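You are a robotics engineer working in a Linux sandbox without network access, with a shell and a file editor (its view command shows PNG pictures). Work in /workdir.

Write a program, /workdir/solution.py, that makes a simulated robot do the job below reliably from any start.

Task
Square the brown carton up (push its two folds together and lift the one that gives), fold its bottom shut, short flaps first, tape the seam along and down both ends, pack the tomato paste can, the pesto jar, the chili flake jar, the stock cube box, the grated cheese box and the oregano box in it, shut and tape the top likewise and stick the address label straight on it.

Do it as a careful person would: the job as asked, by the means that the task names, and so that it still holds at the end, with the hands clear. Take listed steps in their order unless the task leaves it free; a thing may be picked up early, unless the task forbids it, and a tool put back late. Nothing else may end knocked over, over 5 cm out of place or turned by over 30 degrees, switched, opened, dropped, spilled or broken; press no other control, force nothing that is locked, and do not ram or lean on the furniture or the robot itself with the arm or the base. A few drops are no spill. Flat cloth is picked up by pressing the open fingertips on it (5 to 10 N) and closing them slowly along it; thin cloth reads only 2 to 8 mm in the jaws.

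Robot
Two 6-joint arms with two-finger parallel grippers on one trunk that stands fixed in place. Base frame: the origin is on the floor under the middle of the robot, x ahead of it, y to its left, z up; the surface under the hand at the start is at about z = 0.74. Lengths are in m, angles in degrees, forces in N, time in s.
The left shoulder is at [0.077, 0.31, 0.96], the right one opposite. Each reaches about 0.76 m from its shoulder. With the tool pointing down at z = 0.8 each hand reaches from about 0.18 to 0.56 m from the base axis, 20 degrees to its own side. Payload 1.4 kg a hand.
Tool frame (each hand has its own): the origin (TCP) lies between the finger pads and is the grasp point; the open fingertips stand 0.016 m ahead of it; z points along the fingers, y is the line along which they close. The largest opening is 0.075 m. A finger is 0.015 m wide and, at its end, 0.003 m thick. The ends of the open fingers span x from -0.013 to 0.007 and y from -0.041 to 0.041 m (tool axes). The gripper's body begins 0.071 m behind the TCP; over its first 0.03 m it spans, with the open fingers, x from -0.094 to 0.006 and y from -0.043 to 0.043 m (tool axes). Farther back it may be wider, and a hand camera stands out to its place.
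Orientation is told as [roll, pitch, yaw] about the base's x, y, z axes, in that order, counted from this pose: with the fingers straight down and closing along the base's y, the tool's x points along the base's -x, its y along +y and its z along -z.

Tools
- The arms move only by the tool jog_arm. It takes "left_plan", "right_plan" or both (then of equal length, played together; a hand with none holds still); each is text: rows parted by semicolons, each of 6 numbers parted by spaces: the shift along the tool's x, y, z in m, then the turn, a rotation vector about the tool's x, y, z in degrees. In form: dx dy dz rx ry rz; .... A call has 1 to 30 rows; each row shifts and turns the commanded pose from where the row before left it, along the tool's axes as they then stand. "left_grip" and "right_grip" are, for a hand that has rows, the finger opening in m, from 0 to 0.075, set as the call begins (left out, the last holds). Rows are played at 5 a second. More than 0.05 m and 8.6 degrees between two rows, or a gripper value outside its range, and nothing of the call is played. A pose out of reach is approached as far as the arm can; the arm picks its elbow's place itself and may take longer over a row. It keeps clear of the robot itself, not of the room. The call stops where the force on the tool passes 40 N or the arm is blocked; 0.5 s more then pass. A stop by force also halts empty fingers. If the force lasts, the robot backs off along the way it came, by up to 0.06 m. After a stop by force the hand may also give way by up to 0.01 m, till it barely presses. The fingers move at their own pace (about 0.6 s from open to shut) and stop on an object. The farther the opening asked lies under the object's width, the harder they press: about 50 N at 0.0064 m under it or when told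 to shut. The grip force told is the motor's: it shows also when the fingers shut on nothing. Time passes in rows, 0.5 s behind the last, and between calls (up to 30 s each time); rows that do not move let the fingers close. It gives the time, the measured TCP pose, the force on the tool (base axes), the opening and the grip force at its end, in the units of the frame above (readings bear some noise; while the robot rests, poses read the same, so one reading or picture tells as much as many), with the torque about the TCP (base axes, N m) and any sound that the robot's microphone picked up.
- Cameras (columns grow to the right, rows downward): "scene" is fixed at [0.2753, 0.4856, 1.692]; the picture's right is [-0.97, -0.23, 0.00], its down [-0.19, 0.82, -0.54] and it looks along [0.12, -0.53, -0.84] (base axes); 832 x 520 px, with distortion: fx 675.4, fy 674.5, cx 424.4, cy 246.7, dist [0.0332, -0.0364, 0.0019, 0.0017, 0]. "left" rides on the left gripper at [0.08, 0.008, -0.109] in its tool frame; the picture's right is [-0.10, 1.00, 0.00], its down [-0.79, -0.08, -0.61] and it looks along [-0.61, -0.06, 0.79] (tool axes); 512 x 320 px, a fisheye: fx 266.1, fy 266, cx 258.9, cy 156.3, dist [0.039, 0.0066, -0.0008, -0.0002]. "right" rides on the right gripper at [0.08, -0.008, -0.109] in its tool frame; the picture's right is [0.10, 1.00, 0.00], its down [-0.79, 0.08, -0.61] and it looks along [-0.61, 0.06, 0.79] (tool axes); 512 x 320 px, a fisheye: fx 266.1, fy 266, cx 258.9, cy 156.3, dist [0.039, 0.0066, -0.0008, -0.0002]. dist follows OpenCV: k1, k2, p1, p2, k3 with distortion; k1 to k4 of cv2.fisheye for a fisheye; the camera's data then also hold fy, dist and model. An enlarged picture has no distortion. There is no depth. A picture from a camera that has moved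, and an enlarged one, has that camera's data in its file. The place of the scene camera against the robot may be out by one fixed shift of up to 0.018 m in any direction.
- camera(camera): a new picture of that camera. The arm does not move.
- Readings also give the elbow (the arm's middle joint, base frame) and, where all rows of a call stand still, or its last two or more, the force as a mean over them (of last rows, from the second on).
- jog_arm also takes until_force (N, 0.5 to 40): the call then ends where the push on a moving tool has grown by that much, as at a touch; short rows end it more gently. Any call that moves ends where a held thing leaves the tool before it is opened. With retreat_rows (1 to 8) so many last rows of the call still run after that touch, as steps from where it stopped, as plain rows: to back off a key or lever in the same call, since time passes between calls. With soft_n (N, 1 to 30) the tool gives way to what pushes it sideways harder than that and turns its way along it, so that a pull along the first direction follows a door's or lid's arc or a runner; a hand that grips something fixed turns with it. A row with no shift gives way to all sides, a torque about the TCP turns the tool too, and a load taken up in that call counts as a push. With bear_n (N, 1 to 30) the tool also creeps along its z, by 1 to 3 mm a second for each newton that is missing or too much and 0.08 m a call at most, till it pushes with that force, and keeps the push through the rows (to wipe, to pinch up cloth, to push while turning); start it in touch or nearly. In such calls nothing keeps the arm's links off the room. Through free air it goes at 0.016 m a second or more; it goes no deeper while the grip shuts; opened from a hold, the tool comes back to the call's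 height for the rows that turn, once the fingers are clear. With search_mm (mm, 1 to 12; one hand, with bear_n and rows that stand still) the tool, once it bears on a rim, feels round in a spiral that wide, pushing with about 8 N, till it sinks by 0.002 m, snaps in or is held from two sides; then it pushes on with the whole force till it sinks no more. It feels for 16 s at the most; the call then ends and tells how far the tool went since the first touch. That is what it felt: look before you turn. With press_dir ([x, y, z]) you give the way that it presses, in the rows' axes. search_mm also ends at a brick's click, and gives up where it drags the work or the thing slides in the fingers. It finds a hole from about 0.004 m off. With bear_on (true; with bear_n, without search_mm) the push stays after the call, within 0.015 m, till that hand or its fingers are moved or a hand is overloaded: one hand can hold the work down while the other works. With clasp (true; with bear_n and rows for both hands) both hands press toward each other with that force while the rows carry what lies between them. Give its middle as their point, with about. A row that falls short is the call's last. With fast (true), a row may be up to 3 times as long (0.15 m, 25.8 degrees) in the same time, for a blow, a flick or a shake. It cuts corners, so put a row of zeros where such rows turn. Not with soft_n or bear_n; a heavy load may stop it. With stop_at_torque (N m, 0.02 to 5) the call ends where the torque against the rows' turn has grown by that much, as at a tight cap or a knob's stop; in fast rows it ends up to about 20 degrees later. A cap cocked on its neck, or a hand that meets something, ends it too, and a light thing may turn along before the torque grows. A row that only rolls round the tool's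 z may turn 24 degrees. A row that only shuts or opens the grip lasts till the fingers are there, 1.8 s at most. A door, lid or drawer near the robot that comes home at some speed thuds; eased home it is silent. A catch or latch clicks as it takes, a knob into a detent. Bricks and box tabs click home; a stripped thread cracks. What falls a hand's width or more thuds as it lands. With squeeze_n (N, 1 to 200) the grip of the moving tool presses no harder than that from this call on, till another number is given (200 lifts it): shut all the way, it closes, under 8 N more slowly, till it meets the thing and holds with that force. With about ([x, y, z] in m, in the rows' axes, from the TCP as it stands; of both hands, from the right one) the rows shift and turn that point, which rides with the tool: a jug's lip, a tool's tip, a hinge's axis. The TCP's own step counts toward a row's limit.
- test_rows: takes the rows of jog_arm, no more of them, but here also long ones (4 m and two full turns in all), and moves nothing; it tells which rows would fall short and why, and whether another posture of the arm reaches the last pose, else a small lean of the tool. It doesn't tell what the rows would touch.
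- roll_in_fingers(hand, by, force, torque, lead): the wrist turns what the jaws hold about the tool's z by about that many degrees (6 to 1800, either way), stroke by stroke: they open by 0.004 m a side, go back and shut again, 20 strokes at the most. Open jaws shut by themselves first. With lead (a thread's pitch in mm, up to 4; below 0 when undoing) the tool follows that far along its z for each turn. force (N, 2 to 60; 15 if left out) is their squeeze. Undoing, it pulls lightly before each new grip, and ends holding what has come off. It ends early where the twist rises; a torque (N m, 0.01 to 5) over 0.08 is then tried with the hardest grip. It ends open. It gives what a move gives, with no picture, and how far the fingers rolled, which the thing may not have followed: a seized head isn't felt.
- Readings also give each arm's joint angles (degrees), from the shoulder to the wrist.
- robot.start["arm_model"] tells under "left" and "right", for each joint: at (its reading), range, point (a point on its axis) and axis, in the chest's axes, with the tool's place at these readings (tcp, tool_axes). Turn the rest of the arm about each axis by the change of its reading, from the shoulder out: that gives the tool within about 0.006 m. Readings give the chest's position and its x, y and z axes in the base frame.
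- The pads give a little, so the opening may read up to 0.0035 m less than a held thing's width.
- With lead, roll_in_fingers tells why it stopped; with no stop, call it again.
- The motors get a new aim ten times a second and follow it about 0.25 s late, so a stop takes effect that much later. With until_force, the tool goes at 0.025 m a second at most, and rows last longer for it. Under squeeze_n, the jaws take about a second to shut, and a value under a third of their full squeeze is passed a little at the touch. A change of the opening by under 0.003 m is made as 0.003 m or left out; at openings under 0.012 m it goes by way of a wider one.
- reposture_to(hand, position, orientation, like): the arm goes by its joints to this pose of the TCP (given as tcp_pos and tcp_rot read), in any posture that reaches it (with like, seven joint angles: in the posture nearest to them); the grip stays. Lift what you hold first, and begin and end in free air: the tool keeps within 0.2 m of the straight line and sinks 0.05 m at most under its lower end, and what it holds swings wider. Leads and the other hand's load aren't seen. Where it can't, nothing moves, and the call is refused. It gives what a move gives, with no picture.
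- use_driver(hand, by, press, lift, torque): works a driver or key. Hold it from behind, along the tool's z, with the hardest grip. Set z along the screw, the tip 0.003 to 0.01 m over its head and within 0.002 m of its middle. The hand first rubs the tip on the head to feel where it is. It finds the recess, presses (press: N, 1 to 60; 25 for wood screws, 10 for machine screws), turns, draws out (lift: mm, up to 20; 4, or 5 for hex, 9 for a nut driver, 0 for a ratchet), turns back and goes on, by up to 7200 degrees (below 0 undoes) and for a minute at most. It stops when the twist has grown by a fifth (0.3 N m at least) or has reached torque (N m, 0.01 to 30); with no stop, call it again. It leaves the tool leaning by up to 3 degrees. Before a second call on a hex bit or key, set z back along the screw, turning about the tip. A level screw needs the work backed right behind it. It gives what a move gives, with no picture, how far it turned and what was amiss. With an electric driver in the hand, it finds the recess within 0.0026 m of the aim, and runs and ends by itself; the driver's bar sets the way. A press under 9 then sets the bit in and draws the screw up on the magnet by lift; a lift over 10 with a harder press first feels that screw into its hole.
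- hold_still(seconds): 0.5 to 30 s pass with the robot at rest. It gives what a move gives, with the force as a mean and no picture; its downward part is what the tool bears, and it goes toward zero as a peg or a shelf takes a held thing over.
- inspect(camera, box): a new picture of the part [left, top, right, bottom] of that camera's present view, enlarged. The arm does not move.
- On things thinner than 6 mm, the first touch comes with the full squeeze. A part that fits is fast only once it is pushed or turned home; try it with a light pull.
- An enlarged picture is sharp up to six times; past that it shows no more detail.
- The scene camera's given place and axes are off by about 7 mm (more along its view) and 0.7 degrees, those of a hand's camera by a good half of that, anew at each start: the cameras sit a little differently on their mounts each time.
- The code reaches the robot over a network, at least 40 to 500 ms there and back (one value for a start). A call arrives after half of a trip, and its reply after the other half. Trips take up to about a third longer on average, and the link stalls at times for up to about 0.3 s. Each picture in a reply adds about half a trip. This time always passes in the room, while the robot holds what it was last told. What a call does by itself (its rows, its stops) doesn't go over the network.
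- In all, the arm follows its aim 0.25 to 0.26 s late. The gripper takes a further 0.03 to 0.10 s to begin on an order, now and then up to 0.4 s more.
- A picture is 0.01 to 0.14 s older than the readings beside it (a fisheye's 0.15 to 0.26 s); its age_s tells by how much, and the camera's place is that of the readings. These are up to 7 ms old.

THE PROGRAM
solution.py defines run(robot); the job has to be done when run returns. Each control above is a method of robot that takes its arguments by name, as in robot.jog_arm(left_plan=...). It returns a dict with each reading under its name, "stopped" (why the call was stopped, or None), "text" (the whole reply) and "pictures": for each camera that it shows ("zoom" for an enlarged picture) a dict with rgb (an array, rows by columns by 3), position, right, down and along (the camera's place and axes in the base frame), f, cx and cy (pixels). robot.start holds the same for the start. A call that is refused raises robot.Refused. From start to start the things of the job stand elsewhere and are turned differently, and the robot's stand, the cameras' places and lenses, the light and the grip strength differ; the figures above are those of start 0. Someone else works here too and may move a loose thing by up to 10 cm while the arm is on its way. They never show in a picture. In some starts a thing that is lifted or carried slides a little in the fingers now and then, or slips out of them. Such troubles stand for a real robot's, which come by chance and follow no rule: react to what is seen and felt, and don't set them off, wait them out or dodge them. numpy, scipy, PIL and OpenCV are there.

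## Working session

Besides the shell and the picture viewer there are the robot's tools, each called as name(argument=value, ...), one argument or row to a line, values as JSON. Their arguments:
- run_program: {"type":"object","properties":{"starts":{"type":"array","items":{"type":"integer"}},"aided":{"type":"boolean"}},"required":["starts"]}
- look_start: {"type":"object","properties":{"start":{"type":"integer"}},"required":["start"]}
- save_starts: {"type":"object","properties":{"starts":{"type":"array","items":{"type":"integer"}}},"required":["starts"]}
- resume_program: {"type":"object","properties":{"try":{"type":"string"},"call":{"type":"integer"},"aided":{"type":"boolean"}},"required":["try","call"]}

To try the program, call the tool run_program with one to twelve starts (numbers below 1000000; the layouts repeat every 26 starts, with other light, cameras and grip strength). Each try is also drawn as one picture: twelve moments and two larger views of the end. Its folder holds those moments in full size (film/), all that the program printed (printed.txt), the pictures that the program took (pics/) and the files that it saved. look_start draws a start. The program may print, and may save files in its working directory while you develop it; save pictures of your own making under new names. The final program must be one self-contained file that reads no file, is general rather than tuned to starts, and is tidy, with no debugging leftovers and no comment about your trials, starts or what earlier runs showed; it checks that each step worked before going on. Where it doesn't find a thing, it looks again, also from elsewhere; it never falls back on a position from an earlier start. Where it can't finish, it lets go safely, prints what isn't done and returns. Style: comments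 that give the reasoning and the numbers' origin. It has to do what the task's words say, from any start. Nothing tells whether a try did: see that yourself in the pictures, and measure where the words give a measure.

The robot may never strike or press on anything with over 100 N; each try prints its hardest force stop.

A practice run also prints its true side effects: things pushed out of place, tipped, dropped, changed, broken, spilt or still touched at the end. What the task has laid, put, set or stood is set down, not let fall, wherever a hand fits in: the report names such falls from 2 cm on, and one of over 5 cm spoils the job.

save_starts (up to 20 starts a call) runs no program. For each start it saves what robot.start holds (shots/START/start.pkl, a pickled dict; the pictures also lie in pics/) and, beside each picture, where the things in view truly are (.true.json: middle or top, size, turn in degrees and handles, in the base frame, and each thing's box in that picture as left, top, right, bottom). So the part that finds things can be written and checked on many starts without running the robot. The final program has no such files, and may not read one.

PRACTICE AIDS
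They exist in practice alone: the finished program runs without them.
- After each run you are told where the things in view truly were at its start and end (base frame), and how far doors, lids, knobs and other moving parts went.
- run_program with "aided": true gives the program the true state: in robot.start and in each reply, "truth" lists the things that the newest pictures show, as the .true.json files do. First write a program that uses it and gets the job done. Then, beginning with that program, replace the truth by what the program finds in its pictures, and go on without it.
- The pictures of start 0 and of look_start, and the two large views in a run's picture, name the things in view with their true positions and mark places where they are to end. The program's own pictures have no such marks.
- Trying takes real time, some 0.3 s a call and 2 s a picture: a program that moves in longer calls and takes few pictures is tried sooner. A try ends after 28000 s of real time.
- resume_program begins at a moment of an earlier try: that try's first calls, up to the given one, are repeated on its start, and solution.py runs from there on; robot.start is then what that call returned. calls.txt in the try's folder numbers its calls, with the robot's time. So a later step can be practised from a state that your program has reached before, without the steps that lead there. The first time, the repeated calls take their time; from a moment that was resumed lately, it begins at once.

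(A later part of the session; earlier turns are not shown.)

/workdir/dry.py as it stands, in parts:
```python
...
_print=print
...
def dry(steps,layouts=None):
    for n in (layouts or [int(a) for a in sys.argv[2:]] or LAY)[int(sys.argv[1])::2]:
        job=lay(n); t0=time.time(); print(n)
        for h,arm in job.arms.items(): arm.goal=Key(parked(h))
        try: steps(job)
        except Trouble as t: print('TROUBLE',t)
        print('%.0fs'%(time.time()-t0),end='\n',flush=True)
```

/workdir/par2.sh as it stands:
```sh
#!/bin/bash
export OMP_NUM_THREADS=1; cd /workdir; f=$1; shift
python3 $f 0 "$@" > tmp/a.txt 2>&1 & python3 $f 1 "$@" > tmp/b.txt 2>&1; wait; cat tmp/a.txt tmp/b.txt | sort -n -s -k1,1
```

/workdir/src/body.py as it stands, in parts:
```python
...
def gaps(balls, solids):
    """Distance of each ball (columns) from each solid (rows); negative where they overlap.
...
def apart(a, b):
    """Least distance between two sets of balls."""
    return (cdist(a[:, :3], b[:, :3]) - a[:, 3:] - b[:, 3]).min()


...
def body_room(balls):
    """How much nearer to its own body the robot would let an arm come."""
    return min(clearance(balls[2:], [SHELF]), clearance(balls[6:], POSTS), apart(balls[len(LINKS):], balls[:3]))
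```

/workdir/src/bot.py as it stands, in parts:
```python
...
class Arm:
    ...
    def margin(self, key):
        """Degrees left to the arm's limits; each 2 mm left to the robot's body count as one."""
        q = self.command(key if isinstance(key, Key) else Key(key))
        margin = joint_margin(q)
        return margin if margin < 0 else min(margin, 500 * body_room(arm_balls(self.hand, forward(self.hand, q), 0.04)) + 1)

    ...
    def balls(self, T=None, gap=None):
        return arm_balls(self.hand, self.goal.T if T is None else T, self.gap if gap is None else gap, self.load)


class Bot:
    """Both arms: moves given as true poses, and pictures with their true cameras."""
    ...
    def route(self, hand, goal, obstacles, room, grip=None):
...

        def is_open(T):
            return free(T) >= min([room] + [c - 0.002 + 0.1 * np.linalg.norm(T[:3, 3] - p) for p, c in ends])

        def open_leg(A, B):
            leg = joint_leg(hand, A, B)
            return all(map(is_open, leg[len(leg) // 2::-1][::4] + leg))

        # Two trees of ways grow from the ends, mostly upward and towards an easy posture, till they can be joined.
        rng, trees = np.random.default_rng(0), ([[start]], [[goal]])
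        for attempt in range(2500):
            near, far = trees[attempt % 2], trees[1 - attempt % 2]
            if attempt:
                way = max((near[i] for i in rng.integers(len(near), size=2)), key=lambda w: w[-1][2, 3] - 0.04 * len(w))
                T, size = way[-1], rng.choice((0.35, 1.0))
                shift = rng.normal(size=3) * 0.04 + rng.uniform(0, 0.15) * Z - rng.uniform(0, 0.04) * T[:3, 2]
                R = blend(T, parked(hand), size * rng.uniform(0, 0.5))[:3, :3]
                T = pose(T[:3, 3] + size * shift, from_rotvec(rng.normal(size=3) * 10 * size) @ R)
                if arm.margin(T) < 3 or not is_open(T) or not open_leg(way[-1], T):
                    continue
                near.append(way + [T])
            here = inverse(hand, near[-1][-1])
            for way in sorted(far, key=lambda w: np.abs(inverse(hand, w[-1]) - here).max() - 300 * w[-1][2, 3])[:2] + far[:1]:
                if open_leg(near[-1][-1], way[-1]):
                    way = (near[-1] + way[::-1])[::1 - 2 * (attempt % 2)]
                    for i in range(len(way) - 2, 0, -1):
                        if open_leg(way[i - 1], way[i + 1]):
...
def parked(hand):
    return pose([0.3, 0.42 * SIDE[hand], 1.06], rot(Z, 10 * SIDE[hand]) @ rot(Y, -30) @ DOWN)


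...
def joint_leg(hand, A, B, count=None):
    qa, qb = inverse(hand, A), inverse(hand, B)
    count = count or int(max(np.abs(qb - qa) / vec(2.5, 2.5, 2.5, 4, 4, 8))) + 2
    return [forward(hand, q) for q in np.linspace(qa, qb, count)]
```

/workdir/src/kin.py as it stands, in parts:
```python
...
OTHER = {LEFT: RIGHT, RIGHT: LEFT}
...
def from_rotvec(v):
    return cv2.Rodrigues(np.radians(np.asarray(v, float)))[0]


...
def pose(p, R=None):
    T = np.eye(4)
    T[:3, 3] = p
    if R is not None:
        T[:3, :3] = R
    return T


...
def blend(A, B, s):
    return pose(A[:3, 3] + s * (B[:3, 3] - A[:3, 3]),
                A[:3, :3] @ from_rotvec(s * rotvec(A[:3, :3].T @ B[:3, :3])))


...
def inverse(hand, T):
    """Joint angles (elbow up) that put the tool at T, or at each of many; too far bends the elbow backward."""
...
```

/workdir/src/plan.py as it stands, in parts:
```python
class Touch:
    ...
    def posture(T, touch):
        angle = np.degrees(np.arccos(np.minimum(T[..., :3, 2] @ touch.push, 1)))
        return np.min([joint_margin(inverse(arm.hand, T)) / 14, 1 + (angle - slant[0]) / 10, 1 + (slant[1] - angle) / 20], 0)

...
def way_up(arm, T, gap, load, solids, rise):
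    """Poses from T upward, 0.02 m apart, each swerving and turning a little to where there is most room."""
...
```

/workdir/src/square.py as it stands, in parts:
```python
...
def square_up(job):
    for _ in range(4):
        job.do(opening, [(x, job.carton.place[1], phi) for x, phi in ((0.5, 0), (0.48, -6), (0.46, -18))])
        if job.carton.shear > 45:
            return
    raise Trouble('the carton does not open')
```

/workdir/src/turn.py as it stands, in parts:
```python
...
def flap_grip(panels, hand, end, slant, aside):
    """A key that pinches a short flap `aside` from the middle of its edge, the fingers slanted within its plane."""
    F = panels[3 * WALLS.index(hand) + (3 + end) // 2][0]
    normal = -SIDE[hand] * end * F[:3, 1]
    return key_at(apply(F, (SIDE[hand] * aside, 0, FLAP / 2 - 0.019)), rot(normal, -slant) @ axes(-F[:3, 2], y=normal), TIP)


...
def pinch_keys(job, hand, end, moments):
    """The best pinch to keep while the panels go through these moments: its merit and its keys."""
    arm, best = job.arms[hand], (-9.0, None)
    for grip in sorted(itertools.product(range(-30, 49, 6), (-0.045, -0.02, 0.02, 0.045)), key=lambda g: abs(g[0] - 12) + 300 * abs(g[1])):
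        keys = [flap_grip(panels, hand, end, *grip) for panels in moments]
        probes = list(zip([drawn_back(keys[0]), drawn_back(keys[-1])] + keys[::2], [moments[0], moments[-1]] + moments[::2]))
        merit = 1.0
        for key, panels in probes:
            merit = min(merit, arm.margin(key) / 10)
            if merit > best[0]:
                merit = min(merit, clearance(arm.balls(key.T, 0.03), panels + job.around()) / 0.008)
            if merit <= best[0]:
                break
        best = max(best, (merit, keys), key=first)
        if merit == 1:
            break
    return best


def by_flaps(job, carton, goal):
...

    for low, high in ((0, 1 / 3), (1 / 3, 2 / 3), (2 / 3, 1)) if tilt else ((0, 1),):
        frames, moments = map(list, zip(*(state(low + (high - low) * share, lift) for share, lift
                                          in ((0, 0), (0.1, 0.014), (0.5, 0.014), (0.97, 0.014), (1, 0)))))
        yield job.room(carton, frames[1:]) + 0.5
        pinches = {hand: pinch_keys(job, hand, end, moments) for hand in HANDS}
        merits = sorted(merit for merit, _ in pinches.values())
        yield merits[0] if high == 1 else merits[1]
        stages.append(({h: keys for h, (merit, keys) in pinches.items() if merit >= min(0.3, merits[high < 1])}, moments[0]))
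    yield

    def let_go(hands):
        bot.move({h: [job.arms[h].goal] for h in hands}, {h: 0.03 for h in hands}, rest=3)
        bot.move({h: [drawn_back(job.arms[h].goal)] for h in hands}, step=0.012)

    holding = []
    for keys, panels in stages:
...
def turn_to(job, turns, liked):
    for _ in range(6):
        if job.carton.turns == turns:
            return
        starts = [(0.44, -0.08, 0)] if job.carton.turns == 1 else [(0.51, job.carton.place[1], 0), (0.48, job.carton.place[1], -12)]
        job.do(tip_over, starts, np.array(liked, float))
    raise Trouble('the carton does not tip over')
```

```bash
cd /workdir && cat > tmp/p5.py <<'EOF'
exec(open('/workdir/dry.py').read())
_r=Bot.route
def route(self,hand,goal,obstacles,room,grip=None):
    t=time.time(); w=_r(self,hand,goal,obstacles,room,grip); arm=self.arms[hand]
    if time.time()-t>1.5:
        _print('\n',hand,w and len(w),'%.0fs'%(time.time()-t))
        for T in joint_leg(hand,arm.goal.T,goal,5):
            b=arm.balls(T,0.03); g=gaps(b,obstacles); _print('  ',T[:3,3],T[:3,2],inverse(hand,T).round(0),'m%.0f'%arm.margin(T),'c%.3f'%g.min(),np.unravel_index(g.argmin(),g.shape)[0],'other %.3f'%apart(b,self.arms[OTHER[hand]].balls()),'body %.3f'%body_room(b))
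    return w
Bot.route=route
def steps(job):
    square_up(job); turn_to(job,1,[(0.42,-0.09,12)])
dry(steps)
EOF
./par2.sh tmp/p5.py 21 22 >/dev/null; cat tmp/a.txt tmp/b.txt | cut -c1-200; grep -n "^LIMITS\|^LOW\|^HIGH\|def joint_margin" -A3 src/kin.py | head -20
```

```text
21 openi (43,-7,4) 0.35; slide (46,-7,-6) 0.57; openi (46,-7,-6) 0.57; tip_o (49,-7,-6) 0.74; tumbl (42,-9,12) 0.74; 
 left None 37s
   [0.44  0.074 0.984] [-0.137 -0.665 -0.734] [13. 43. 58. 77. 47. 37.] m13 c0.053 24 other 0.251 body 0.112
   [0.442 0.037 0.872] [ 0.136 -0.417 -0.899] [25. 37. 83. 41. 71. 31.] m46 c-0.009 23 other 0.230 body 0.185
   [0.434 0.012 0.816] [ 0.518 -0.273 -0.811] [ 37.  32. 108.   5.  96.  26.] m61 c-0.027 24 other 0.187 body 0.121
   [0.397 0.015 0.819] [ 0.825 -0.198 -0.53 ] [ 49.  26. 132. -31. 120.  20.] m38 c-0.012 24 other 0.184 body 0.075
   [0.335 0.065 0.86 ] [ 0.974 -0.095 -0.208] [ 61.  21. 157. -67. 144.  15.] m10 c0.021 21 other 0.248 body 0.020
Backing off: no free way for the left hand to [0.33 0.07 0.86] 40s
22 openi (51,-6,-12) 0.90; tip_o (51,-6,-12) 0.74; tumbl (44,-9,6) 0.74; 
 right None 37s
   [ 0.411 -0.216  0.998] [ 0.066  0.511 -0.857] [ 1. 24. 76. 76. 59. -9.] m13 c0.080 23 other 0.251 body 0.110
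   [ 0.432 -0.18   0.901] [ 0.272  0.188 -0.944] [15. 21. 98. 43. 84.  1.] m46 c-0.005 23 other 0.206 body 0.166
   [ 0.427 -0.142  0.846] [ 0.586 -0.023 -0.81 ] [ 29.  18. 120.  10. 108.  11.] m54 c-0.014 24 other 0.149 body 0.112
   [ 0.387 -0.125  0.836] [ 0.844 -0.123 -0.523] [ 44.  15. 142. -22. 132.  21.] m31 c-0.013 24 other 0.101 body 0.060
   [ 0.324 -0.147  0.86 ] [ 0.958 -0.196 -0.208] [ 58.  13. 164. -55. 157.  31.] m5 c0.021 27 other 0.137 body 0.011
Backing off: no free way for the right hand to [ 0.32 -0.15  0.86] 40s
153:def joint_margin(q):
154-    """Degrees left to the nearest joint limit; each 2 mm that the arm can still stretch count as one."""
155-    bend = np.radians(q[..., 2]) - FOREARM_BEND
156-    stretch = np.sign(bend) * (UPPER_ARM + FOREARM) * (1 - np.cos(bend / 2))
```

```bash
cd /workdir && python3 - <<'EOF'
s=open('src/bot.py').read()
old=s[s.index("        # Two trees of ways grow"):s.index("                if arm.margin(T) < 3 or not is_open")]
new='''        # Two trees of ways grow from the ends till they can be joined: at first each climbs to where there is
        # most room, then they branch by chance, mostly upward and towards an easy posture.
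        rng, trees = np.random.default_rng(0), ([[start]], [[goal]])
        for attempt in range(2000):
            near, far = trees[attempt % 2], trees[1 - attempt % 2]
            if attempt:
                if 8 < attempt < 25:
                    way = max(near, key=len)
                    T = way_up(arm, way[-1], gap, arm.load, obstacles, 0.01)[-1]
                else:
                    way = max((near[i] for i in rng.integers(len(near), size=2)), key=lambda w: w[-1][2, 3] - 0.01 * len(w))
                    T, size = way[-1], rng.choice((0.35, 1.0))
                    shift = rng.normal(size=3) * 0.04 + rng.uniform(0, 0.15) * Z - rng.uniform(0, 0.04) * T[:3, 2]
                    R = blend(T, parked(hand), size * rng.uniform(0, 0.5))[:3, :3]
                    T = pose(T[:3, 3] + size * shift, from_rotvec(rng.normal(size=3) * 10 * size) @ R)
'''
s=s.replace(old,new)
open('src/bot.py','w').write(s)
s=open('src/turn.py').read()
old=s[s.index("    for grip in sorted(itertools.product(range(-30, 49, 6)"):s.index("        keys = [flap_grip(panels, hand, end, *grip)")]
new='''    grips = list(itertools.product(range(-30, 49, 6), (-0.045, -0.02, 0.02, 0.045)))
    for grip in sorted(grips, key=lambda grip: -arm.margin(flap_grip(moments[2], hand, end, *grip))):
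'''
s=s.replace(old,new).replace("merit = min(merit, arm.margin(key) / 10)","merit = min(merit, arm.margin(key) / 13)")
s=s.replace("""        stages.append(({h: keys for h, (merit, keys) in pinches.items() if merit >= min(0.3, merits[high < 1])}, moments[0]))""","""        enough = merits[0] if high == 1 else min(merits[1], 0.8)
        stages.append(({hand: keys for hand, (merit, keys) in pinches.items() if merit >= enough}, moments[0]))""")
open('src/turn.py','w').write(s)
EOF
./par2.sh tmp/p5.py | cut -c1-250
```

```text
0 openi (39,-21,-4) -0.56; slide (42,-18,-24) 0.63; openi (42,-18,-24) 0.63; tip_o (45,-18,-24) 0.74; tumbl (42,-10,12) 0.74; 
 left 5 3s
   [0.364 0.025 0.971] [ 0.    -0.607 -0.795] [29. 21. 87. 51. 58.  5.] m38 c0.057 24 other 0.280 body 0.158
   [ 0.391 -0.008  0.894] [ 0.277 -0.535 -0.798] [ 37.  22. 103.  20.  75.   5.] m67 c-0.007 21 other 0.251 body 0.134
   [ 0.397 -0.03   0.851] [ 0.549 -0.5   -0.67 ] [ 44.  23. 119. -10.  92.   6.] m52 c-0.009 24 other 0.220 body 0.103
   [ 0.379 -0.031  0.842] [ 0.762 -0.464 -0.452] [ 52.  25. 135. -41. 108.   6.] m39 c-0.009 24 other 0.216 body 0.077
   [ 0.345 -0.003  0.86 ] [ 0.897 -0.391 -0.208] [ 60.  26. 150. -72. 125.   7.] m15 c0.021 21 other 0.249 body 0.040
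 left 5 2s
   [ 0.378 -0.088  0.984] [ 0.059 -0.508 -0.86 ] [41. 39. 57. 60. 70. 41.] m18 c0.044 24 other 0.208 body 0.167
   [ 0.401 -0.117  0.912] [ 0.351 -0.474 -0.807] [47. 37. 77. 30. 86. 34.] m38 c-0.007 24 other 0.187 body 0.139
   [ 0.403 -0.126  0.868] [ 0.612 -0.451 -0.65 ] [ 53.  35.  97.  -0. 103.  26.] m48 c-0.015 24 other 0.175 body 0.094
   [ 0.384 -0.107  0.852] [ 0.806 -0.406 -0.431] [ 59.  33. 117. -30. 119.  18.] m36 c-0.008 24 other 0.184 body 0.072
   [ 0.348 -0.053  0.86 ] [ 0.927 -0.312 -0.208] [ 65.  31. 137. -61. 135.  10.] m20 c0.021 21 other 0.233 body 0.040
 left 5 8s
   [0.413 0.13  0.976] [ 0.13  -0.549 -0.826] [13. 20. 87. 57. 60.  4.] m33 c0.069 24 other 0.271 body 0.144
   [0.418 0.098 0.899] [ 0.322 -0.245 -0.915] [ 26.  21. 100.  36.  86.  14.] m53 c0.000 21 other 0.228 body 0.157
   [0.41  0.07  0.856] [ 0.593 -0.014 -0.805] [ 39.  21. 113.  16. 111.  24.] m49 c-0.011 24 other 0.154 body 0.096
   [0.383 0.052 0.845] [ 0.831  0.124 -0.542] [ 53.  22. 126.  -4. 137.  33.] m28 c-0.009 24 other 0.134 body 0.056
   [0.335 0.054 0.86 ] [ 0.955  0.21  -0.208] [ 66.  22. 139. -25. 163.  43.] m11 c0.021 21 other 0.193 body 0.021
 left 5 8s
   [0.422 0.146 0.962] [-0.085 -0.55  -0.831] [ 11.  34.  69.  76.  56. -17.] m14 c0.036 21 other 0.237 body 0.119
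   [0.448 0.127 0.852] [ 0.16  -0.429 -0.889] [ 17.  32.  94.  36.  69. -11.] m53 c-0.013 21 other 0.221 body 0.185
   [0.441 0.116 0.782] [ 0.439 -0.353 -0.826] [ 23.  30. 120.  -3.  81.  -6.] m55 c-0.025 21 other 0.220 body 0.146
   [0.404 0.124 0.766] [ 0.691 -0.309 -0.653] [ 29.  28. 145. -43.  93.  -0.] m29 c-0.020 21 other 0.232 body 0.083
   [0.346 0.154 0.806] [ 0.873 -0.269 -0.406] [ 35.  26. 171. -82. 106.   5.] m2 c0.018 21 other 0.275 body 0.003
 right 4 2s
   [ 0.46  -0.205  1.031] [ 0.568  0.152 -0.809] [13.  8. 89. 47. 89. -2.] m42 c0.014 27 other 0.111 body 0.174
   [ 0.425 -0.217  1.001] [ 0.367  0.292 -0.883] [ 3.  9. 93. 54. 74. 23.] m35 c0.002 27 other 0.159 body 0.152
   [ 0.402 -0.225  0.999] [ 0.217  0.482 -0.849] [-6. 11. 96. 62. 60. 47.] m27 c-0.003 27 other 0.147 body 0.156
   [ 0.398 -0.244  1.016] [ 0.173  0.682 -0.711] [-16.  13.  99.  69.  45.  71.] m20 c0.006 27 other 0.172 body 0.175
   [ 0.408 -0.283  1.036] [ 0.256  0.829 -0.497] [-25.  15. 103.  76.  31.  95.] m12 c0.049 27 other 0.241 body 0.169
 left 5 39s
   [0.393 0.142 0.976] [ 0.13  -0.546 -0.828] [12. 15. 93. 56. 59.  3.] m34 c0.058 24 other 0.266 body 0.138
   [0.418 0.112 0.889] [ 0.38  -0.329 -0.864] [ 23.  16. 110.  25.  81.   6.] m64 c-0.007 24 other 0.219 body 0.142
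   [0.418 0.086 0.845] [ 0.663 -0.188 -0.725] [ 35.  17. 127.  -6. 103.  10.] m47 c-0.013 24 other 0.183 body 0.101
   [0.388 0.078 0.838] [ 0.876 -0.095 -0.472] [ 47.  18. 144. -36. 125.  13.] m31 c-0.010 21 other 0.185 body 0.064
   [0.336 0.103 0.86 ] [ 0.978  0.007 -0.208] [ 58.  18. 161. -67. 147.  17.] m10 c0.021 21 other 0.240 body 0.020
 left 5 6s
   [0.422 0.112 0.961] [-0.085 -0.549 -0.831] [ 16.  35.  67.  73.  57. -11.] m16 c0.037 21 other 0.238 body 0.121
   [0.444 0.088 0.858] [ 0.163 -0.425 -0.891] [22. 33. 92. 36. 71. -6.] m53 c-0.011 21 other 0.214 body 0.183
   [0.435 0.076 0.792] [ 0.445 -0.35  -0.824] [ 29.  31. 116.  -1.  85.  -1.] m58 c-0.032 21 other 0.205 body 0.140
   [0.4   0.084 0.774] [ 0.695 -0.309 -0.649] [ 36.  28. 141. -38.  99.   4.] m34 c-0.015 21 other 0.222 body 0.087
   [0.346 0.118 0.806] [ 0.873 -0.269 -0.406] [ 43.  26. 165. -75. 113.   9.] m9 c0.018 21 other 0.274 body 0.027
 left 5 7s
   [0.423 0.026 0.962] [-0.083 -0.55  -0.831] [26. 42. 56. 71. 58.  1.] m18 c0.037 21 other 0.237 body 0.118
   [ 0.444 -0.01   0.877] [ 0.228 -0.448 -0.865] [34. 37. 81. 35. 76.  3.] m43 c-0.010 24 other 0.193 body 0.183
   [ 0.436 -0.031  0.832] [ 0.548 -0.404 -0.733] [ 42.  33. 106.  -1.  94.   5.] m69 c-0.014 24 other 0.177 body 0.138
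   [ 0.398 -0.019  0.828] [ 0.792 -0.371 -0.485] [ 51.  28. 131. -37. 112.   6.] m44 c-0.014 21 other 0.200 body 0.089
   [0.342 0.033 0.86 ] [ 0.933 -0.295 -0.208] [ 59.  23. 156. -74. 130.   8.] m13 c0.021 21 other 0.271 body 0.032

 right 4 2s
   [ 0.46  -0.205  1.031] [ 0.568  0.152 -0.809] [13.  8. 89. 47. 89. -2.] m42 c0.014 27 other 0.123 body 0.174
   [ 0.399 -0.243  0.961] [ 0.29   0.325 -0.9  ] [ -1.   9. 102.  52.  71.   9.] m37 c0.000 27 other 0.194 body 0.129
   [ 0.337 -0.255  0.938] [ 0.14   0.588 -0.797] [-14.   9. 114.  57.  53.  19.] m31 c0.017 18 other 0.247 body 0.092
   [ 0.301 -0.259  0.952] [ 0.22   0.813 -0.54 ] [-28.  10. 126.  62.  35.  30.] m26 c0.031 39 other 0.251 body 0.078
   [ 0.292 -0.282  0.982] [ 0.505  0.832 -0.23 ] [-42.  11. 139.  67.  17.  40.] m15 c0.067 36 other 0.256 body 0.069
 left 6 4s
   [0.422 0.051 0.961] [-0.084 -0.551 -0.83 ] [23. 39. 61. 70. 57. -3.] m19 c0.036 21 other 0.238 body 0.121
   [0.437 0.023 0.868] [ 0.171 -0.43  -0.886] [30. 36. 84. 37. 73.  1.] m48 c-0.011 24 other 0.205 body 0.179
   [0.427 0.009 0.808] [ 0.454 -0.36  -0.815] [ 38.  33. 108.   4.  90.   6.] m67 c-0.033 24 other 0.191 body 0.132
   [0.394 0.019 0.787] [ 0.7   -0.318 -0.639] [ 45.  30. 131. -30. 106.  10.] m42 c-0.011 21 other 0.215 body 0.082
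   [0.346 0.058 0.806] [ 0.873 -0.269 -0.406] [ 52.  27. 155. -63. 122.  14.] m15 c0.018 21 other 0.275 body 0.029
 left 5 6s
   [0.422 0.118 0.961] [-0.086 -0.549 -0.831] [ 15.  35.  67.  74.  56. -12.] m16 c0.037 21 other 0.238 body 0.120
   [0.444 0.095 0.857] [ 0.162 -0.425 -0.891] [21. 33. 92. 36. 70. -7.] m53 c-0.011 21 other 0.215 body 0.183
   [0.436 0.083 0.791] [ 0.443 -0.35  -0.825] [ 28.  30. 117.  -1.  84.  -2.] m58 c-0.030 21 other 0.207 body 0.141
   [0.4   0.09  0.773] [ 0.694 -0.309 -0.65 ] [ 35.  28. 142. -39.  98.   3.] m33 c-0.016 21 other 0.223 body 0.087
   [0.346 0.124 0.806] [ 0.873 -0.269 -0.406] [ 41.  26. 166. -76. 112.   8.] m8 c0.018 21 other 0.274 body 0.023
 left 5 3s
   [0.35  0.037 1.025] [ 0.051 -0.55  -0.834] [30. 16. 80. 62. 63.  9.] m27 c0.120 24 other 0.306 body 0.138
   [ 0.391 -0.007  0.938] [ 0.336 -0.463 -0.82 ] [39. 19. 96. 31. 81. 10.] m59 c0.020 21 other 0.259 body 0.155
   [ 0.402 -0.042  0.883] [ 0.608 -0.418 -0.674] [ 47.  22. 112.  -1.  99.  10.] m53 c-0.011 24 other 0.211 body 0.104
   [ 0.382 -0.051  0.859] [ 0.812 -0.376 -0.446] [ 56.  25. 127. -32. 117.  10.] m37 c-0.008 24 other 0.199 body 0.073
   [ 0.342 -0.027  0.86 ] [ 0.933 -0.295 -0.208] [ 64.  28. 143. -64. 136.  10.] m16 c0.021 21 other 0.237 body 0.032
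 left 5 4s
   [0.441 0.142 0.973] [ 0.003 -0.607 -0.795] [ 10.  33.  69.  71.  53. -18.] m19 c0.070 24 other 0.294 body 0.136
   [0.464 0.111 0.876] [ 0.215 -0.433 -0.876] [ 19.  31.  90.  37.  70. -10.] m52 c0.013 21 other 0.258 body 0.202
   [0.46  0.085 0.812] [ 0.481 -0.312 -0.819] [ 27.  30. 111.   4.  87.  -2.] m63 c-0.015 24 other 0.233 body 0.161
   [0.429 0.076 0.789] [ 0.726 -0.237 -0.646] [ 36.  29. 132. -30. 104.   5.] m42 c-0.012 21 other 0.216 body 0.113
   [0.378 0.092 0.806] [ 0.897 -0.176 -0.406] [ 45.  27. 154. -63. 120.  13.] m19 c0.018 21 other 0.251 body 0.038
 left 6 4s
   [ 0.421 -0.004  0.962] [-0.085 -0.549 -0.831] [29. 45. 51. 71. 59.  4.] m14 c0.036 21 other 0.241 body 0.116
   [ 0.441 -0.042  0.881] [ 0.232 -0.455 -0.86 ] [37. 40. 75. 36. 77.  6.] m36 c-0.011 24 other 0.206 body 0.181
   [ 0.433 -0.063  0.837] [ 0.55  -0.415 -0.724] [ 45.  35. 100.   1.  96.   7.] m69 c-0.013 21 other 0.169 body 0.136
   [ 0.397 -0.051  0.833] [ 0.793 -0.379 -0.477] [ 54.  31. 125. -34. 114.   8.] m44 c-0.013 24 other 0.171 body 0.088
   [0.342 0.003 0.86 ] [ 0.933 -0.295 -0.208] [ 62.  26. 150. -69. 133.   9.] m16 c0.021 21 other 0.237 body 0.032
 left 6 5s
   [0.395 0.143 0.985] [ 0.059 -0.508 -0.859] [11. 20. 84. 65. 61. 10.] m24 c0.045 24 other 0.216 body 0.124
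   [0.433 0.136 0.878] [ 0.286 -0.428 -0.857] [ 15.  22. 106.  28.  70.   8.] m61 c-0.011 24 other 0.216 body 0.158
   [0.438 0.137 0.806] [ 0.516 -0.368 -0.773] [ 18.  23. 127.  -8.  79.   6.] m47 c-0.024 21 other 0.225 body 0.129
   [0.412 0.151 0.78 ] [ 0.72  -0.319 -0.616] [ 22.  25. 148. -45.  88.   4.] m26 c-0.013 21 other 0.245 body 0.087
   [0.366 0.178 0.806] [ 0.873 -0.269 -0.406] [ 25.  27. 169. -82.  98.   1.] m4 c0.018 21 other 0.275 body 0.008
 right 4 3s
   [ 0.46  -0.205  1.031] [ 0.568  0.152 -0.809] [13.  8. 89. 47. 89. -2.] m42 c0.014 27 other 0.111 body 0.174
   [ 0.398 -0.237  0.937] [ 0.181  0.353 -0.918] [ -1.  15. 100.  55.  69.  14.] m35 c-0.005 27 other 0.184 body 0.133
   [ 0.343 -0.247  0.911] [-0.015  0.677 -0.736] [-15.  23. 110.  62.  49.  29.] m27 c-0.005 36 other 0.237 body 0.107
   [ 0.33  -0.267  0.925] [ 0.145  0.913 -0.382] [-29.  30. 120.  69.  30.  45.] m19 c-0.003 36 other 0.262 body 0.106
   [ 0.34  -0.328  0.933] [ 0.557  0.827 -0.074] [-43.  38. 130.  77.  10.  60.] m9 c0.041 39 other 0.299 body 0.039
 left 4 2s
   [0.381 0.025 1.028] [ 0.646  0.173 -0.743] [ 50.  20.  75.  65. 127.  58.] m24 c0.014 20 other 0.111 body 0.189
   [0.378 0.037 0.961] [ 0.279 -0.021 -0.96 ] [38. 23. 80. 63. 99. 60.] m26 c-0.009 20 other 0.149 body 0.194
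   [0.374 0.048 0.938] [-0.046 -0.349 -0.936] [25. 27. 86. 61. 70. 63.] m29 c-0.003 20 other 0.221 body 0.196
   [0.388 0.069 0.954] [-0.173 -0.724 -0.668] [13. 30. 92. 58. 42. 65.] m31 c0.015 20 other 0.247 body 0.168
   [0.421 0.124 0.993] [-0.042 -0.972 -0.23 ] [ 1. 33. 98. 56. 13. 67.] m11 c0.067 20 other 0.287 body 0.139

 right 4 3s
   [ 0.46  -0.205  1.031] [ 0.568  0.152 -0.809] [13.  8. 89. 47. 89. -2.] m42 c0.014 26 other 0.111 body 0.174
   [ 0.414 -0.233  0.975] [ 0.301  0.315 -0.9  ] [-0. 11. 97. 54. 72. 23.] m35 c-0.005 26 other 0.177 body 0.146
   [ 0.38  -0.25   0.962] [ 0.148  0.564 -0.812] [-13.  14. 105.  61.  54.  47.] m28 c0.010 26 other 0.187 body 0.145
   [ 0.372 -0.28   0.974] [ 0.205  0.79  -0.578] [-27.  17. 112.  68.  37.  72.] m21 c0.035 26 other 0.245 body 0.153
   [ 0.374 -0.34   0.984] [ 0.459  0.843 -0.281] [-40.  19. 120.  75.  20.  97.] m13 c0.074 38 other 0.287 body 0.126
 left 5 22s
   [0.465 0.075 0.974] [-0.117 -0.714 -0.69 ] [12. 48. 54. 76. 44. 40.] m14 c0.050 20 other 0.194 body 0.116
   [0.455 0.031 0.866] [ 0.121 -0.416 -0.901] [25. 42. 78. 43. 71. 35.] m39 c-0.011 23 other 0.178 body 0.198
   [0.442 0.002 0.815] [ 0.508 -0.219 -0.833] [ 38.  35. 101.  11.  98.  31.] m65 c-0.028 24 other 0.094 body 0.128
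   [ 0.403 -0.001  0.821] [ 0.83  -0.113 -0.546] [ 51.  29. 124. -21. 125.  27.] m39 c-0.014 24 other 0.095 body 0.077
   [0.336 0.043 0.86 ] [ 0.978  0.007 -0.208] [ 65.  23. 148. -54. 153.  22.] m10 c0.021 21 other 0.170 body 0.020
 left 5 3s
   [ 0.424 -0.011  0.962] [-0.084 -0.549 -0.832] [30. 47. 47. 72. 59.  5.] m11 c0.037 21 other 0.241 body 0.112
   [ 0.444 -0.05   0.882] [ 0.233 -0.456 -0.859] [38. 42. 72. 37. 77.  6.] m33 c-0.010 24 other 0.205 body 0.184
   [ 0.435 -0.072  0.839] [ 0.551 -0.417 -0.722] [46. 37. 98.  2. 96.  7.] m66 c-0.013 21 other 0.168 body 0.138
   [ 0.398 -0.059  0.834] [ 0.793 -0.381 -0.476] [ 54.  31. 123. -33. 115.   8.] m45 c-0.014 24 other 0.170 body 0.089
   [ 0.342 -0.003  0.86 ] [ 0.933 -0.295 -0.208] [ 62.  26. 148. -68. 134.  10.] m16 c0.021 21 other 0.237 body 0.032
 right 5 4s
   [ 0.367 -0.309  0.976] [ 0.3    0.279 -0.912] [ -5.  -1. 107.  58.  72. -48.] m31 c0.050 24 other 0.110 body 0.154
   [ 0.423 -0.327  0.921] [ 0.513  0.378 -0.77 ] [-13.   4. 118.  29.  61. -41.] m56 c-0.004 24 other 0.154 body 0.153
   [ 0.448 -0.351  0.884] [ 0.686  0.431 -0.586] [-20.  10. 130.   1.  50. -35.] m45 c-0.008 24 other 0.160 body 0.141
   [ 0.442 -0.37   0.864] [ 0.8    0.458 -0.388] [-28.  15. 141. -28.  39. -28.] m33 c-0.004 24 other 0.164 body 0.122
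   [ 0.41  -0.377  0.86 ] [ 0.852  0.481 -0.208] [-35.  20. 153. -57.  28. -22.] m22 c0.021 27 other 0.175 body 0.069

 right 4 2s
   [ 0.46  -0.217  1.031] [ 0.568  0.152 -0.809] [11.  7. 90. 47. 88. -3.] m42 c0.014 27 other 0.122 body 0.173
   [ 0.412 -0.242  0.975] [ 0.301  0.318 -0.899] [-2. 10. 97. 54. 71. 21.] m35 c-0.008 27 other 0.187 body 0.143
   [ 0.378 -0.257  0.962] [ 0.149  0.568 -0.809] [-15.  14. 105.  62.  54.  46.] m27 c0.005 27 other 0.212 body 0.140
   [ 0.37  -0.286  0.974] [ 0.206  0.792 -0.574] [-28.  17. 112.  69.  37.  70.] m19 c0.029 27 other 0.259 body 0.151
   [ 0.373 -0.345  0.984] [ 0.458  0.843 -0.281] [-41.  21. 119.  76.  20.  94.] m11 c0.058 36 other 0.301 body 0.125
 left 5 7s
   [0.439 0.177 0.992] [-0.051 -0.819 -0.572] [-3. 39. 70. 80. 35. 23.] m9 c0.111 20 other 0.299 body 0.087
   [0.426 0.128 0.864] [ 0.032 -0.444 -0.895] [13. 34. 91. 46. 65. 23.] m43 c0.024 21 other 0.266 body 0.170
   [0.427 0.089 0.802] [ 0.424 -0.155 -0.892] [ 29.  30. 111.  12.  94.  22.] m60 c-0.015 20 other 0.193 body 0.119
   [0.403 0.061 0.81 ] [ 0.805 -0.034 -0.592] [ 46.  25. 132. -22. 123.  22.] m39 c-0.015 24 other 0.178 body 0.077
   [0.34  0.074 0.86 ] [ 0.976  0.058 -0.208] [ 62.  21. 152. -56. 153.  22.] m12 c0.021 21 other 0.235 body 0.024
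 left 5 25s
   [0.436 0.14  0.992] [-0.048 -0.818 -0.573] [ 2. 36. 76. 71. 35. 31.] m18 c0.110 20 other 0.311 body 0.107
   [0.423 0.091 0.869] [ 0.071 -0.466 -0.882] [17. 33. 93. 41. 65. 30.] m48 c0.023 21 other 0.279 body 0.178
   [0.421 0.054 0.81 ] [ 0.452 -0.195 -0.871] [ 33.  30. 111.  11.  95.  28.] m57 c-0.012 23 other 0.209 body 0.112
   [0.398 0.028 0.817] [ 0.811 -0.067 -0.581] [ 49.  26. 128. -19. 125.  26.] m36 c-0.012 21 other 0.166 body 0.071
   [0.337 0.04  0.86 ] [ 0.977  0.041 -0.208] [ 65.  23. 145. -50. 155.  25.] m10 c0.021 21 other 0.204 body 0.021
 left 6 12s
   [0.373 0.113 0.985] [ 0.059 -0.508 -0.859] [17. 16. 90. 61. 62. 16.] m29 c0.045 24 other 0.235 body 0.130
   [0.408 0.101 0.879] [ 0.287 -0.422 -0.86 ] [ 22.  19. 110.  25.  73.  14.] m64 c-0.010 24 other 0.231 body 0.137
   [0.411 0.099 0.809] [ 0.52  -0.363 -0.773] [ 26.  21. 130. -10.  85.  11.] m45 c-0.030 21 other 0.227 body 0.102
   [0.387 0.114 0.783] [ 0.723 -0.317 -0.613] [ 31.  24. 150. -45.  96.   8.] m25 c-0.011 21 other 0.243 body 0.070
   [0.346 0.148 0.806] [ 0.873 -0.269 -0.406] [ 36.  26. 170. -81. 107.   6.] m4 c0.018 21 other 0.276 body 0.007
 left 5 15s
   [0.44  0.074 0.984] [-0.137 -0.665 -0.734] [13. 43. 58. 77. 47. 37.] m13 c0.053 24 other 0.251 body 0.112
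   [0.442 0.037 0.872] [ 0.136 -0.417 -0.899] [25. 37. 83. 41. 71. 31.] m46 c-0.009 23 other 0.230 body 0.185
   [0.434 0.012 0.816] [ 0.518 -0.273 -0.811] [ 37.  32. 108.   5.  96.  26.] m61 c-0.027 24 other 0.187 body 0.121
   [0.397 0.015 0.819] [ 0.825 -0.198 -0.53 ] [ 49.  26. 132. -31. 120.  20.] m38 c-0.012 24 other 0.184 body 0.075
   [0.335 0.065 0.86 ] [ 0.974 -0.095 -0.208] [ 61.  21. 157. -67. 144.  15.] m10 c0.021 21 other 0.248 body 0.020

 right 4 2s
   [ 0.46  -0.205  1.031] [ 0.568  0.152 -0.809] [13.  8. 89. 47. 89. -2.] m42 c0.014 27 other 0.123 body 0.174
   [ 0.405 -0.232  0.968] [ 0.337  0.341 -0.878] [  0.   7. 103.  49.  70.  13.] m40 c-0.008 27 other 0.189 body 0.136
   [ 0.351 -0.241  0.945] [ 0.215  0.588 -0.779] [-12.   7. 116.  51.  52.  27.] m38 c-0.002 18 other 0.229 body 0.106
   [ 0.315 -0.246  0.956] [ 0.277  0.795 -0.54 ] [-25.   6. 129.  53.  33.  41.] m31 c0.026 18 other 0.241 body 0.094
   [ 0.299 -0.268  0.982] [ 0.507  0.831 -0.229] [-37.   6. 143.  55.  14.  55.] m13 c0.054 18 other 0.243 body 0.075
 left 5 13s
   [0.435 0.075 0.977] [-0.12  -0.714 -0.69 ] [12. 39. 68. 69. 44. 41.] m20 c0.050 24 other 0.258 body 0.125
   [0.429 0.039 0.865] [ 0.131 -0.457 -0.88 ] [25. 35. 90. 36. 69. 34.] m54 c-0.011 24 other 0.241 body 0.172
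   [0.422 0.015 0.812] [ 0.51  -0.296 -0.807] [ 37.  30. 112.   2.  94.  28.] m56 c-0.032 24 other 0.201 body 0.110
   [0.392 0.016 0.818] [ 0.821 -0.208 -0.531] [ 49.  26. 134. -32. 119.  22.] m35 c-0.014 21 other 0.193 body 0.069
   [0.335 0.059 0.86 ] [ 0.974 -0.095 -0.208] [ 62.  21. 156. -66. 144.  15.] m10 c0.021 21 other 0.248 body 0.020

 right 4 2s
   [ 0.46  -0.205  1.031] [ 0.568  0.152 -0.809] [13.  8. 89. 47. 89. -2.] m42 c0.014 27 other 0.123 body 0.174
   [ 0.404 -0.232  0.967] [ 0.332  0.34  -0.88 ] [  0.   7. 103.  49.  70.  12.] m40 c-0.008 27 other 0.189 body 0.135
   [ 0.349 -0.241  0.945] [ 0.207  0.59  -0.78 ] [-12.   7. 116.  52.  52.  26.] m37 c-0.001 18 other 0.230 body 0.104
   [ 0.314 -0.247  0.956] [ 0.271  0.798 -0.538] [-25.   7. 129.  54.  33.  40.] m31 c0.028 18 other 0.241 body 0.092
   [ 0.299 -0.269  0.983] [ 0.506  0.832 -0.227] [-37.   6. 142.  56.  14.  53.] m13 c0.055 18 other 0.243 body 0.075
1 openi (47,-15,7) 0.35; slide (46,-16,-18) 0.95; openi (46,-16,-18) 0.95; tip_o (46,-16,-18) 0.74; tumbl (42,-9,12) 0.74; 
2 openi (46,-22,-13) 0.93; tip_o (46,-22,-19) 0.74; tumbl (42,-9,12) 0.74; 
3 openi (50,0,-9) -0.94; slide (48,1,-18) 0.75; openi (48,1,-18) 0.75; tip_o (48,1,-18) 0.28; tumbl (42,-5,12) 0.28; 
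4 openi (49,-3,0) -1.43; slide (52,-3,12) 0.35; openi (52,-3,12) 0.35; tip_o (52,-3,12) 0.74; tumbl (42,-9,12) 0.74; 
5s
5s
5 openi (44,-17,28) 0.35; slide (50,-18,0) 0.95; openi (50,-18,0) 0.95; tip_o (50,-18,0) 0.74; tumbl (42,-9,12) 0.74; 
6 openi (44,0,4) -1.58; slide (46,-1,-18) 0.93; openi (46,-1,-18) 0.93; tip_o (46,-1,-18) 0.13; tumbl (42,-9,12) 0.13; 
6s
7s
7 openi (46,-20,5) 0.35; slide (50,-21,0) 0.93; openi (50,-21,0) 0.93; tip_o (50,-21,0) 0.74; tumbl (42,-9,12) 0.74; 
8 openi (48,-19,-8) 0.35; slide (50,-17,0) 0.83; openi (50,-17,0) 0.90; tip_o (50,-17,0) 0.74; tumbl (42,-9,12) 0.74; 
8s
9s
9s
9 openi (51,-9,19) -2.07; slide (50,-8,0) 0.73; openi (50,-8,0) 0.84; tip_o (50,-8,0) 0.74; tumbl (42,-9,12) 0.74; 
9s
10 openi (45,-1,25) 0.35; slide (50,-2,0) 0.93; openi (50,-2,0) 0.93; tip_o (50,-2,0) 0.74; tumbl (42,-9,12) 0.74; 
10s
10s
10s
11s
11 openi (45,-17,-6) 0.02; slide (46,-17,-18) 0.93; openi (46,-17,-18) 0.93; tip_o (46,-17,-18) 0.74; tumbl (42,-9,12) 0.74; 
12s
12 openi (50,-5,25) 0.35; slide (46,-5,-18) 0.95; openi (46,-5,-18) 0.95; tip_o (46,-5,-18) 0.71; tumbl (42,-9,12) 0.71; 
12s
13 openi (47,-19,35) 0.35; tip_o (49,-19,29) 0.74; tumbl (42,-10,12) 0.74; 
14s
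14 openi (36,-12,2) 0.35; slide (46,-13,-18) 0.91; openi (46,-13,-18) 0.91; tip_o (46,-13,-18) 0.74; tumbl (42,-9,12) 0.74; 
14s
15 openi (51,-4,9) 0.93; tip_o (51,-4,3) 0.74; tumbl (42,-9,12) 0.74; 
16 openi (49,-12,-11) 0.11; slide (46,-11,-18) 0.95; openi (46,-11,-18) 0.95; tip_o (46,-11,-18) 0.71; tumbl (42,-9,12) 0.71; 
17 openi (50,-8,8) 0.94; tip_o (50,-8,2) 0.74; tumbl (44,-9,6) 0.74; 
18 openi (48,-4,11) 0.35; slide (46,-4,-18) 0.95; openi (46,-4,-18) 0.95; tip_o (46,-4,-18) 0.65; tumbl (42,-9,12) 0.65; 
19 openi (50,-2,1) -0.52; slide (46,-2,-12) 0.75; openi (46,-2,-12) 0.75; tip_o (46,-2,-18) 0.27; tumbl (44,-9,6) 0.27; 
20 openi (48,-17,26) 0.35; slide (46,-19,-18) 0.96; openi (46,-19,-18) 0.96; tip_o (46,-19,-18) 0.74; tumbl (42,-10,12) 0.74; 
20s
20s
21 openi (43,-7,4) 0.35; slide (46,-7,-6) 0.57; openi (46,-7,-6) 0.57; tip_o (49,-7,-6) 0.74; tumbl (42,-9,12) 0.74; 
22 openi (51,-6,-12) 0.90; tip_o (51,-6,-12) 0.71; tumbl (44,-9,6) 0.71; 
24 openi (39,-8,0) 0.33; slide (46,-8,0) 0.90; openi (46,-8,0) 0.90; tip_o (49,-8,-6) 0.74; tumbl (42,-9,12) 0.74; 
25s
28s
31s
34s
37s
44s
```

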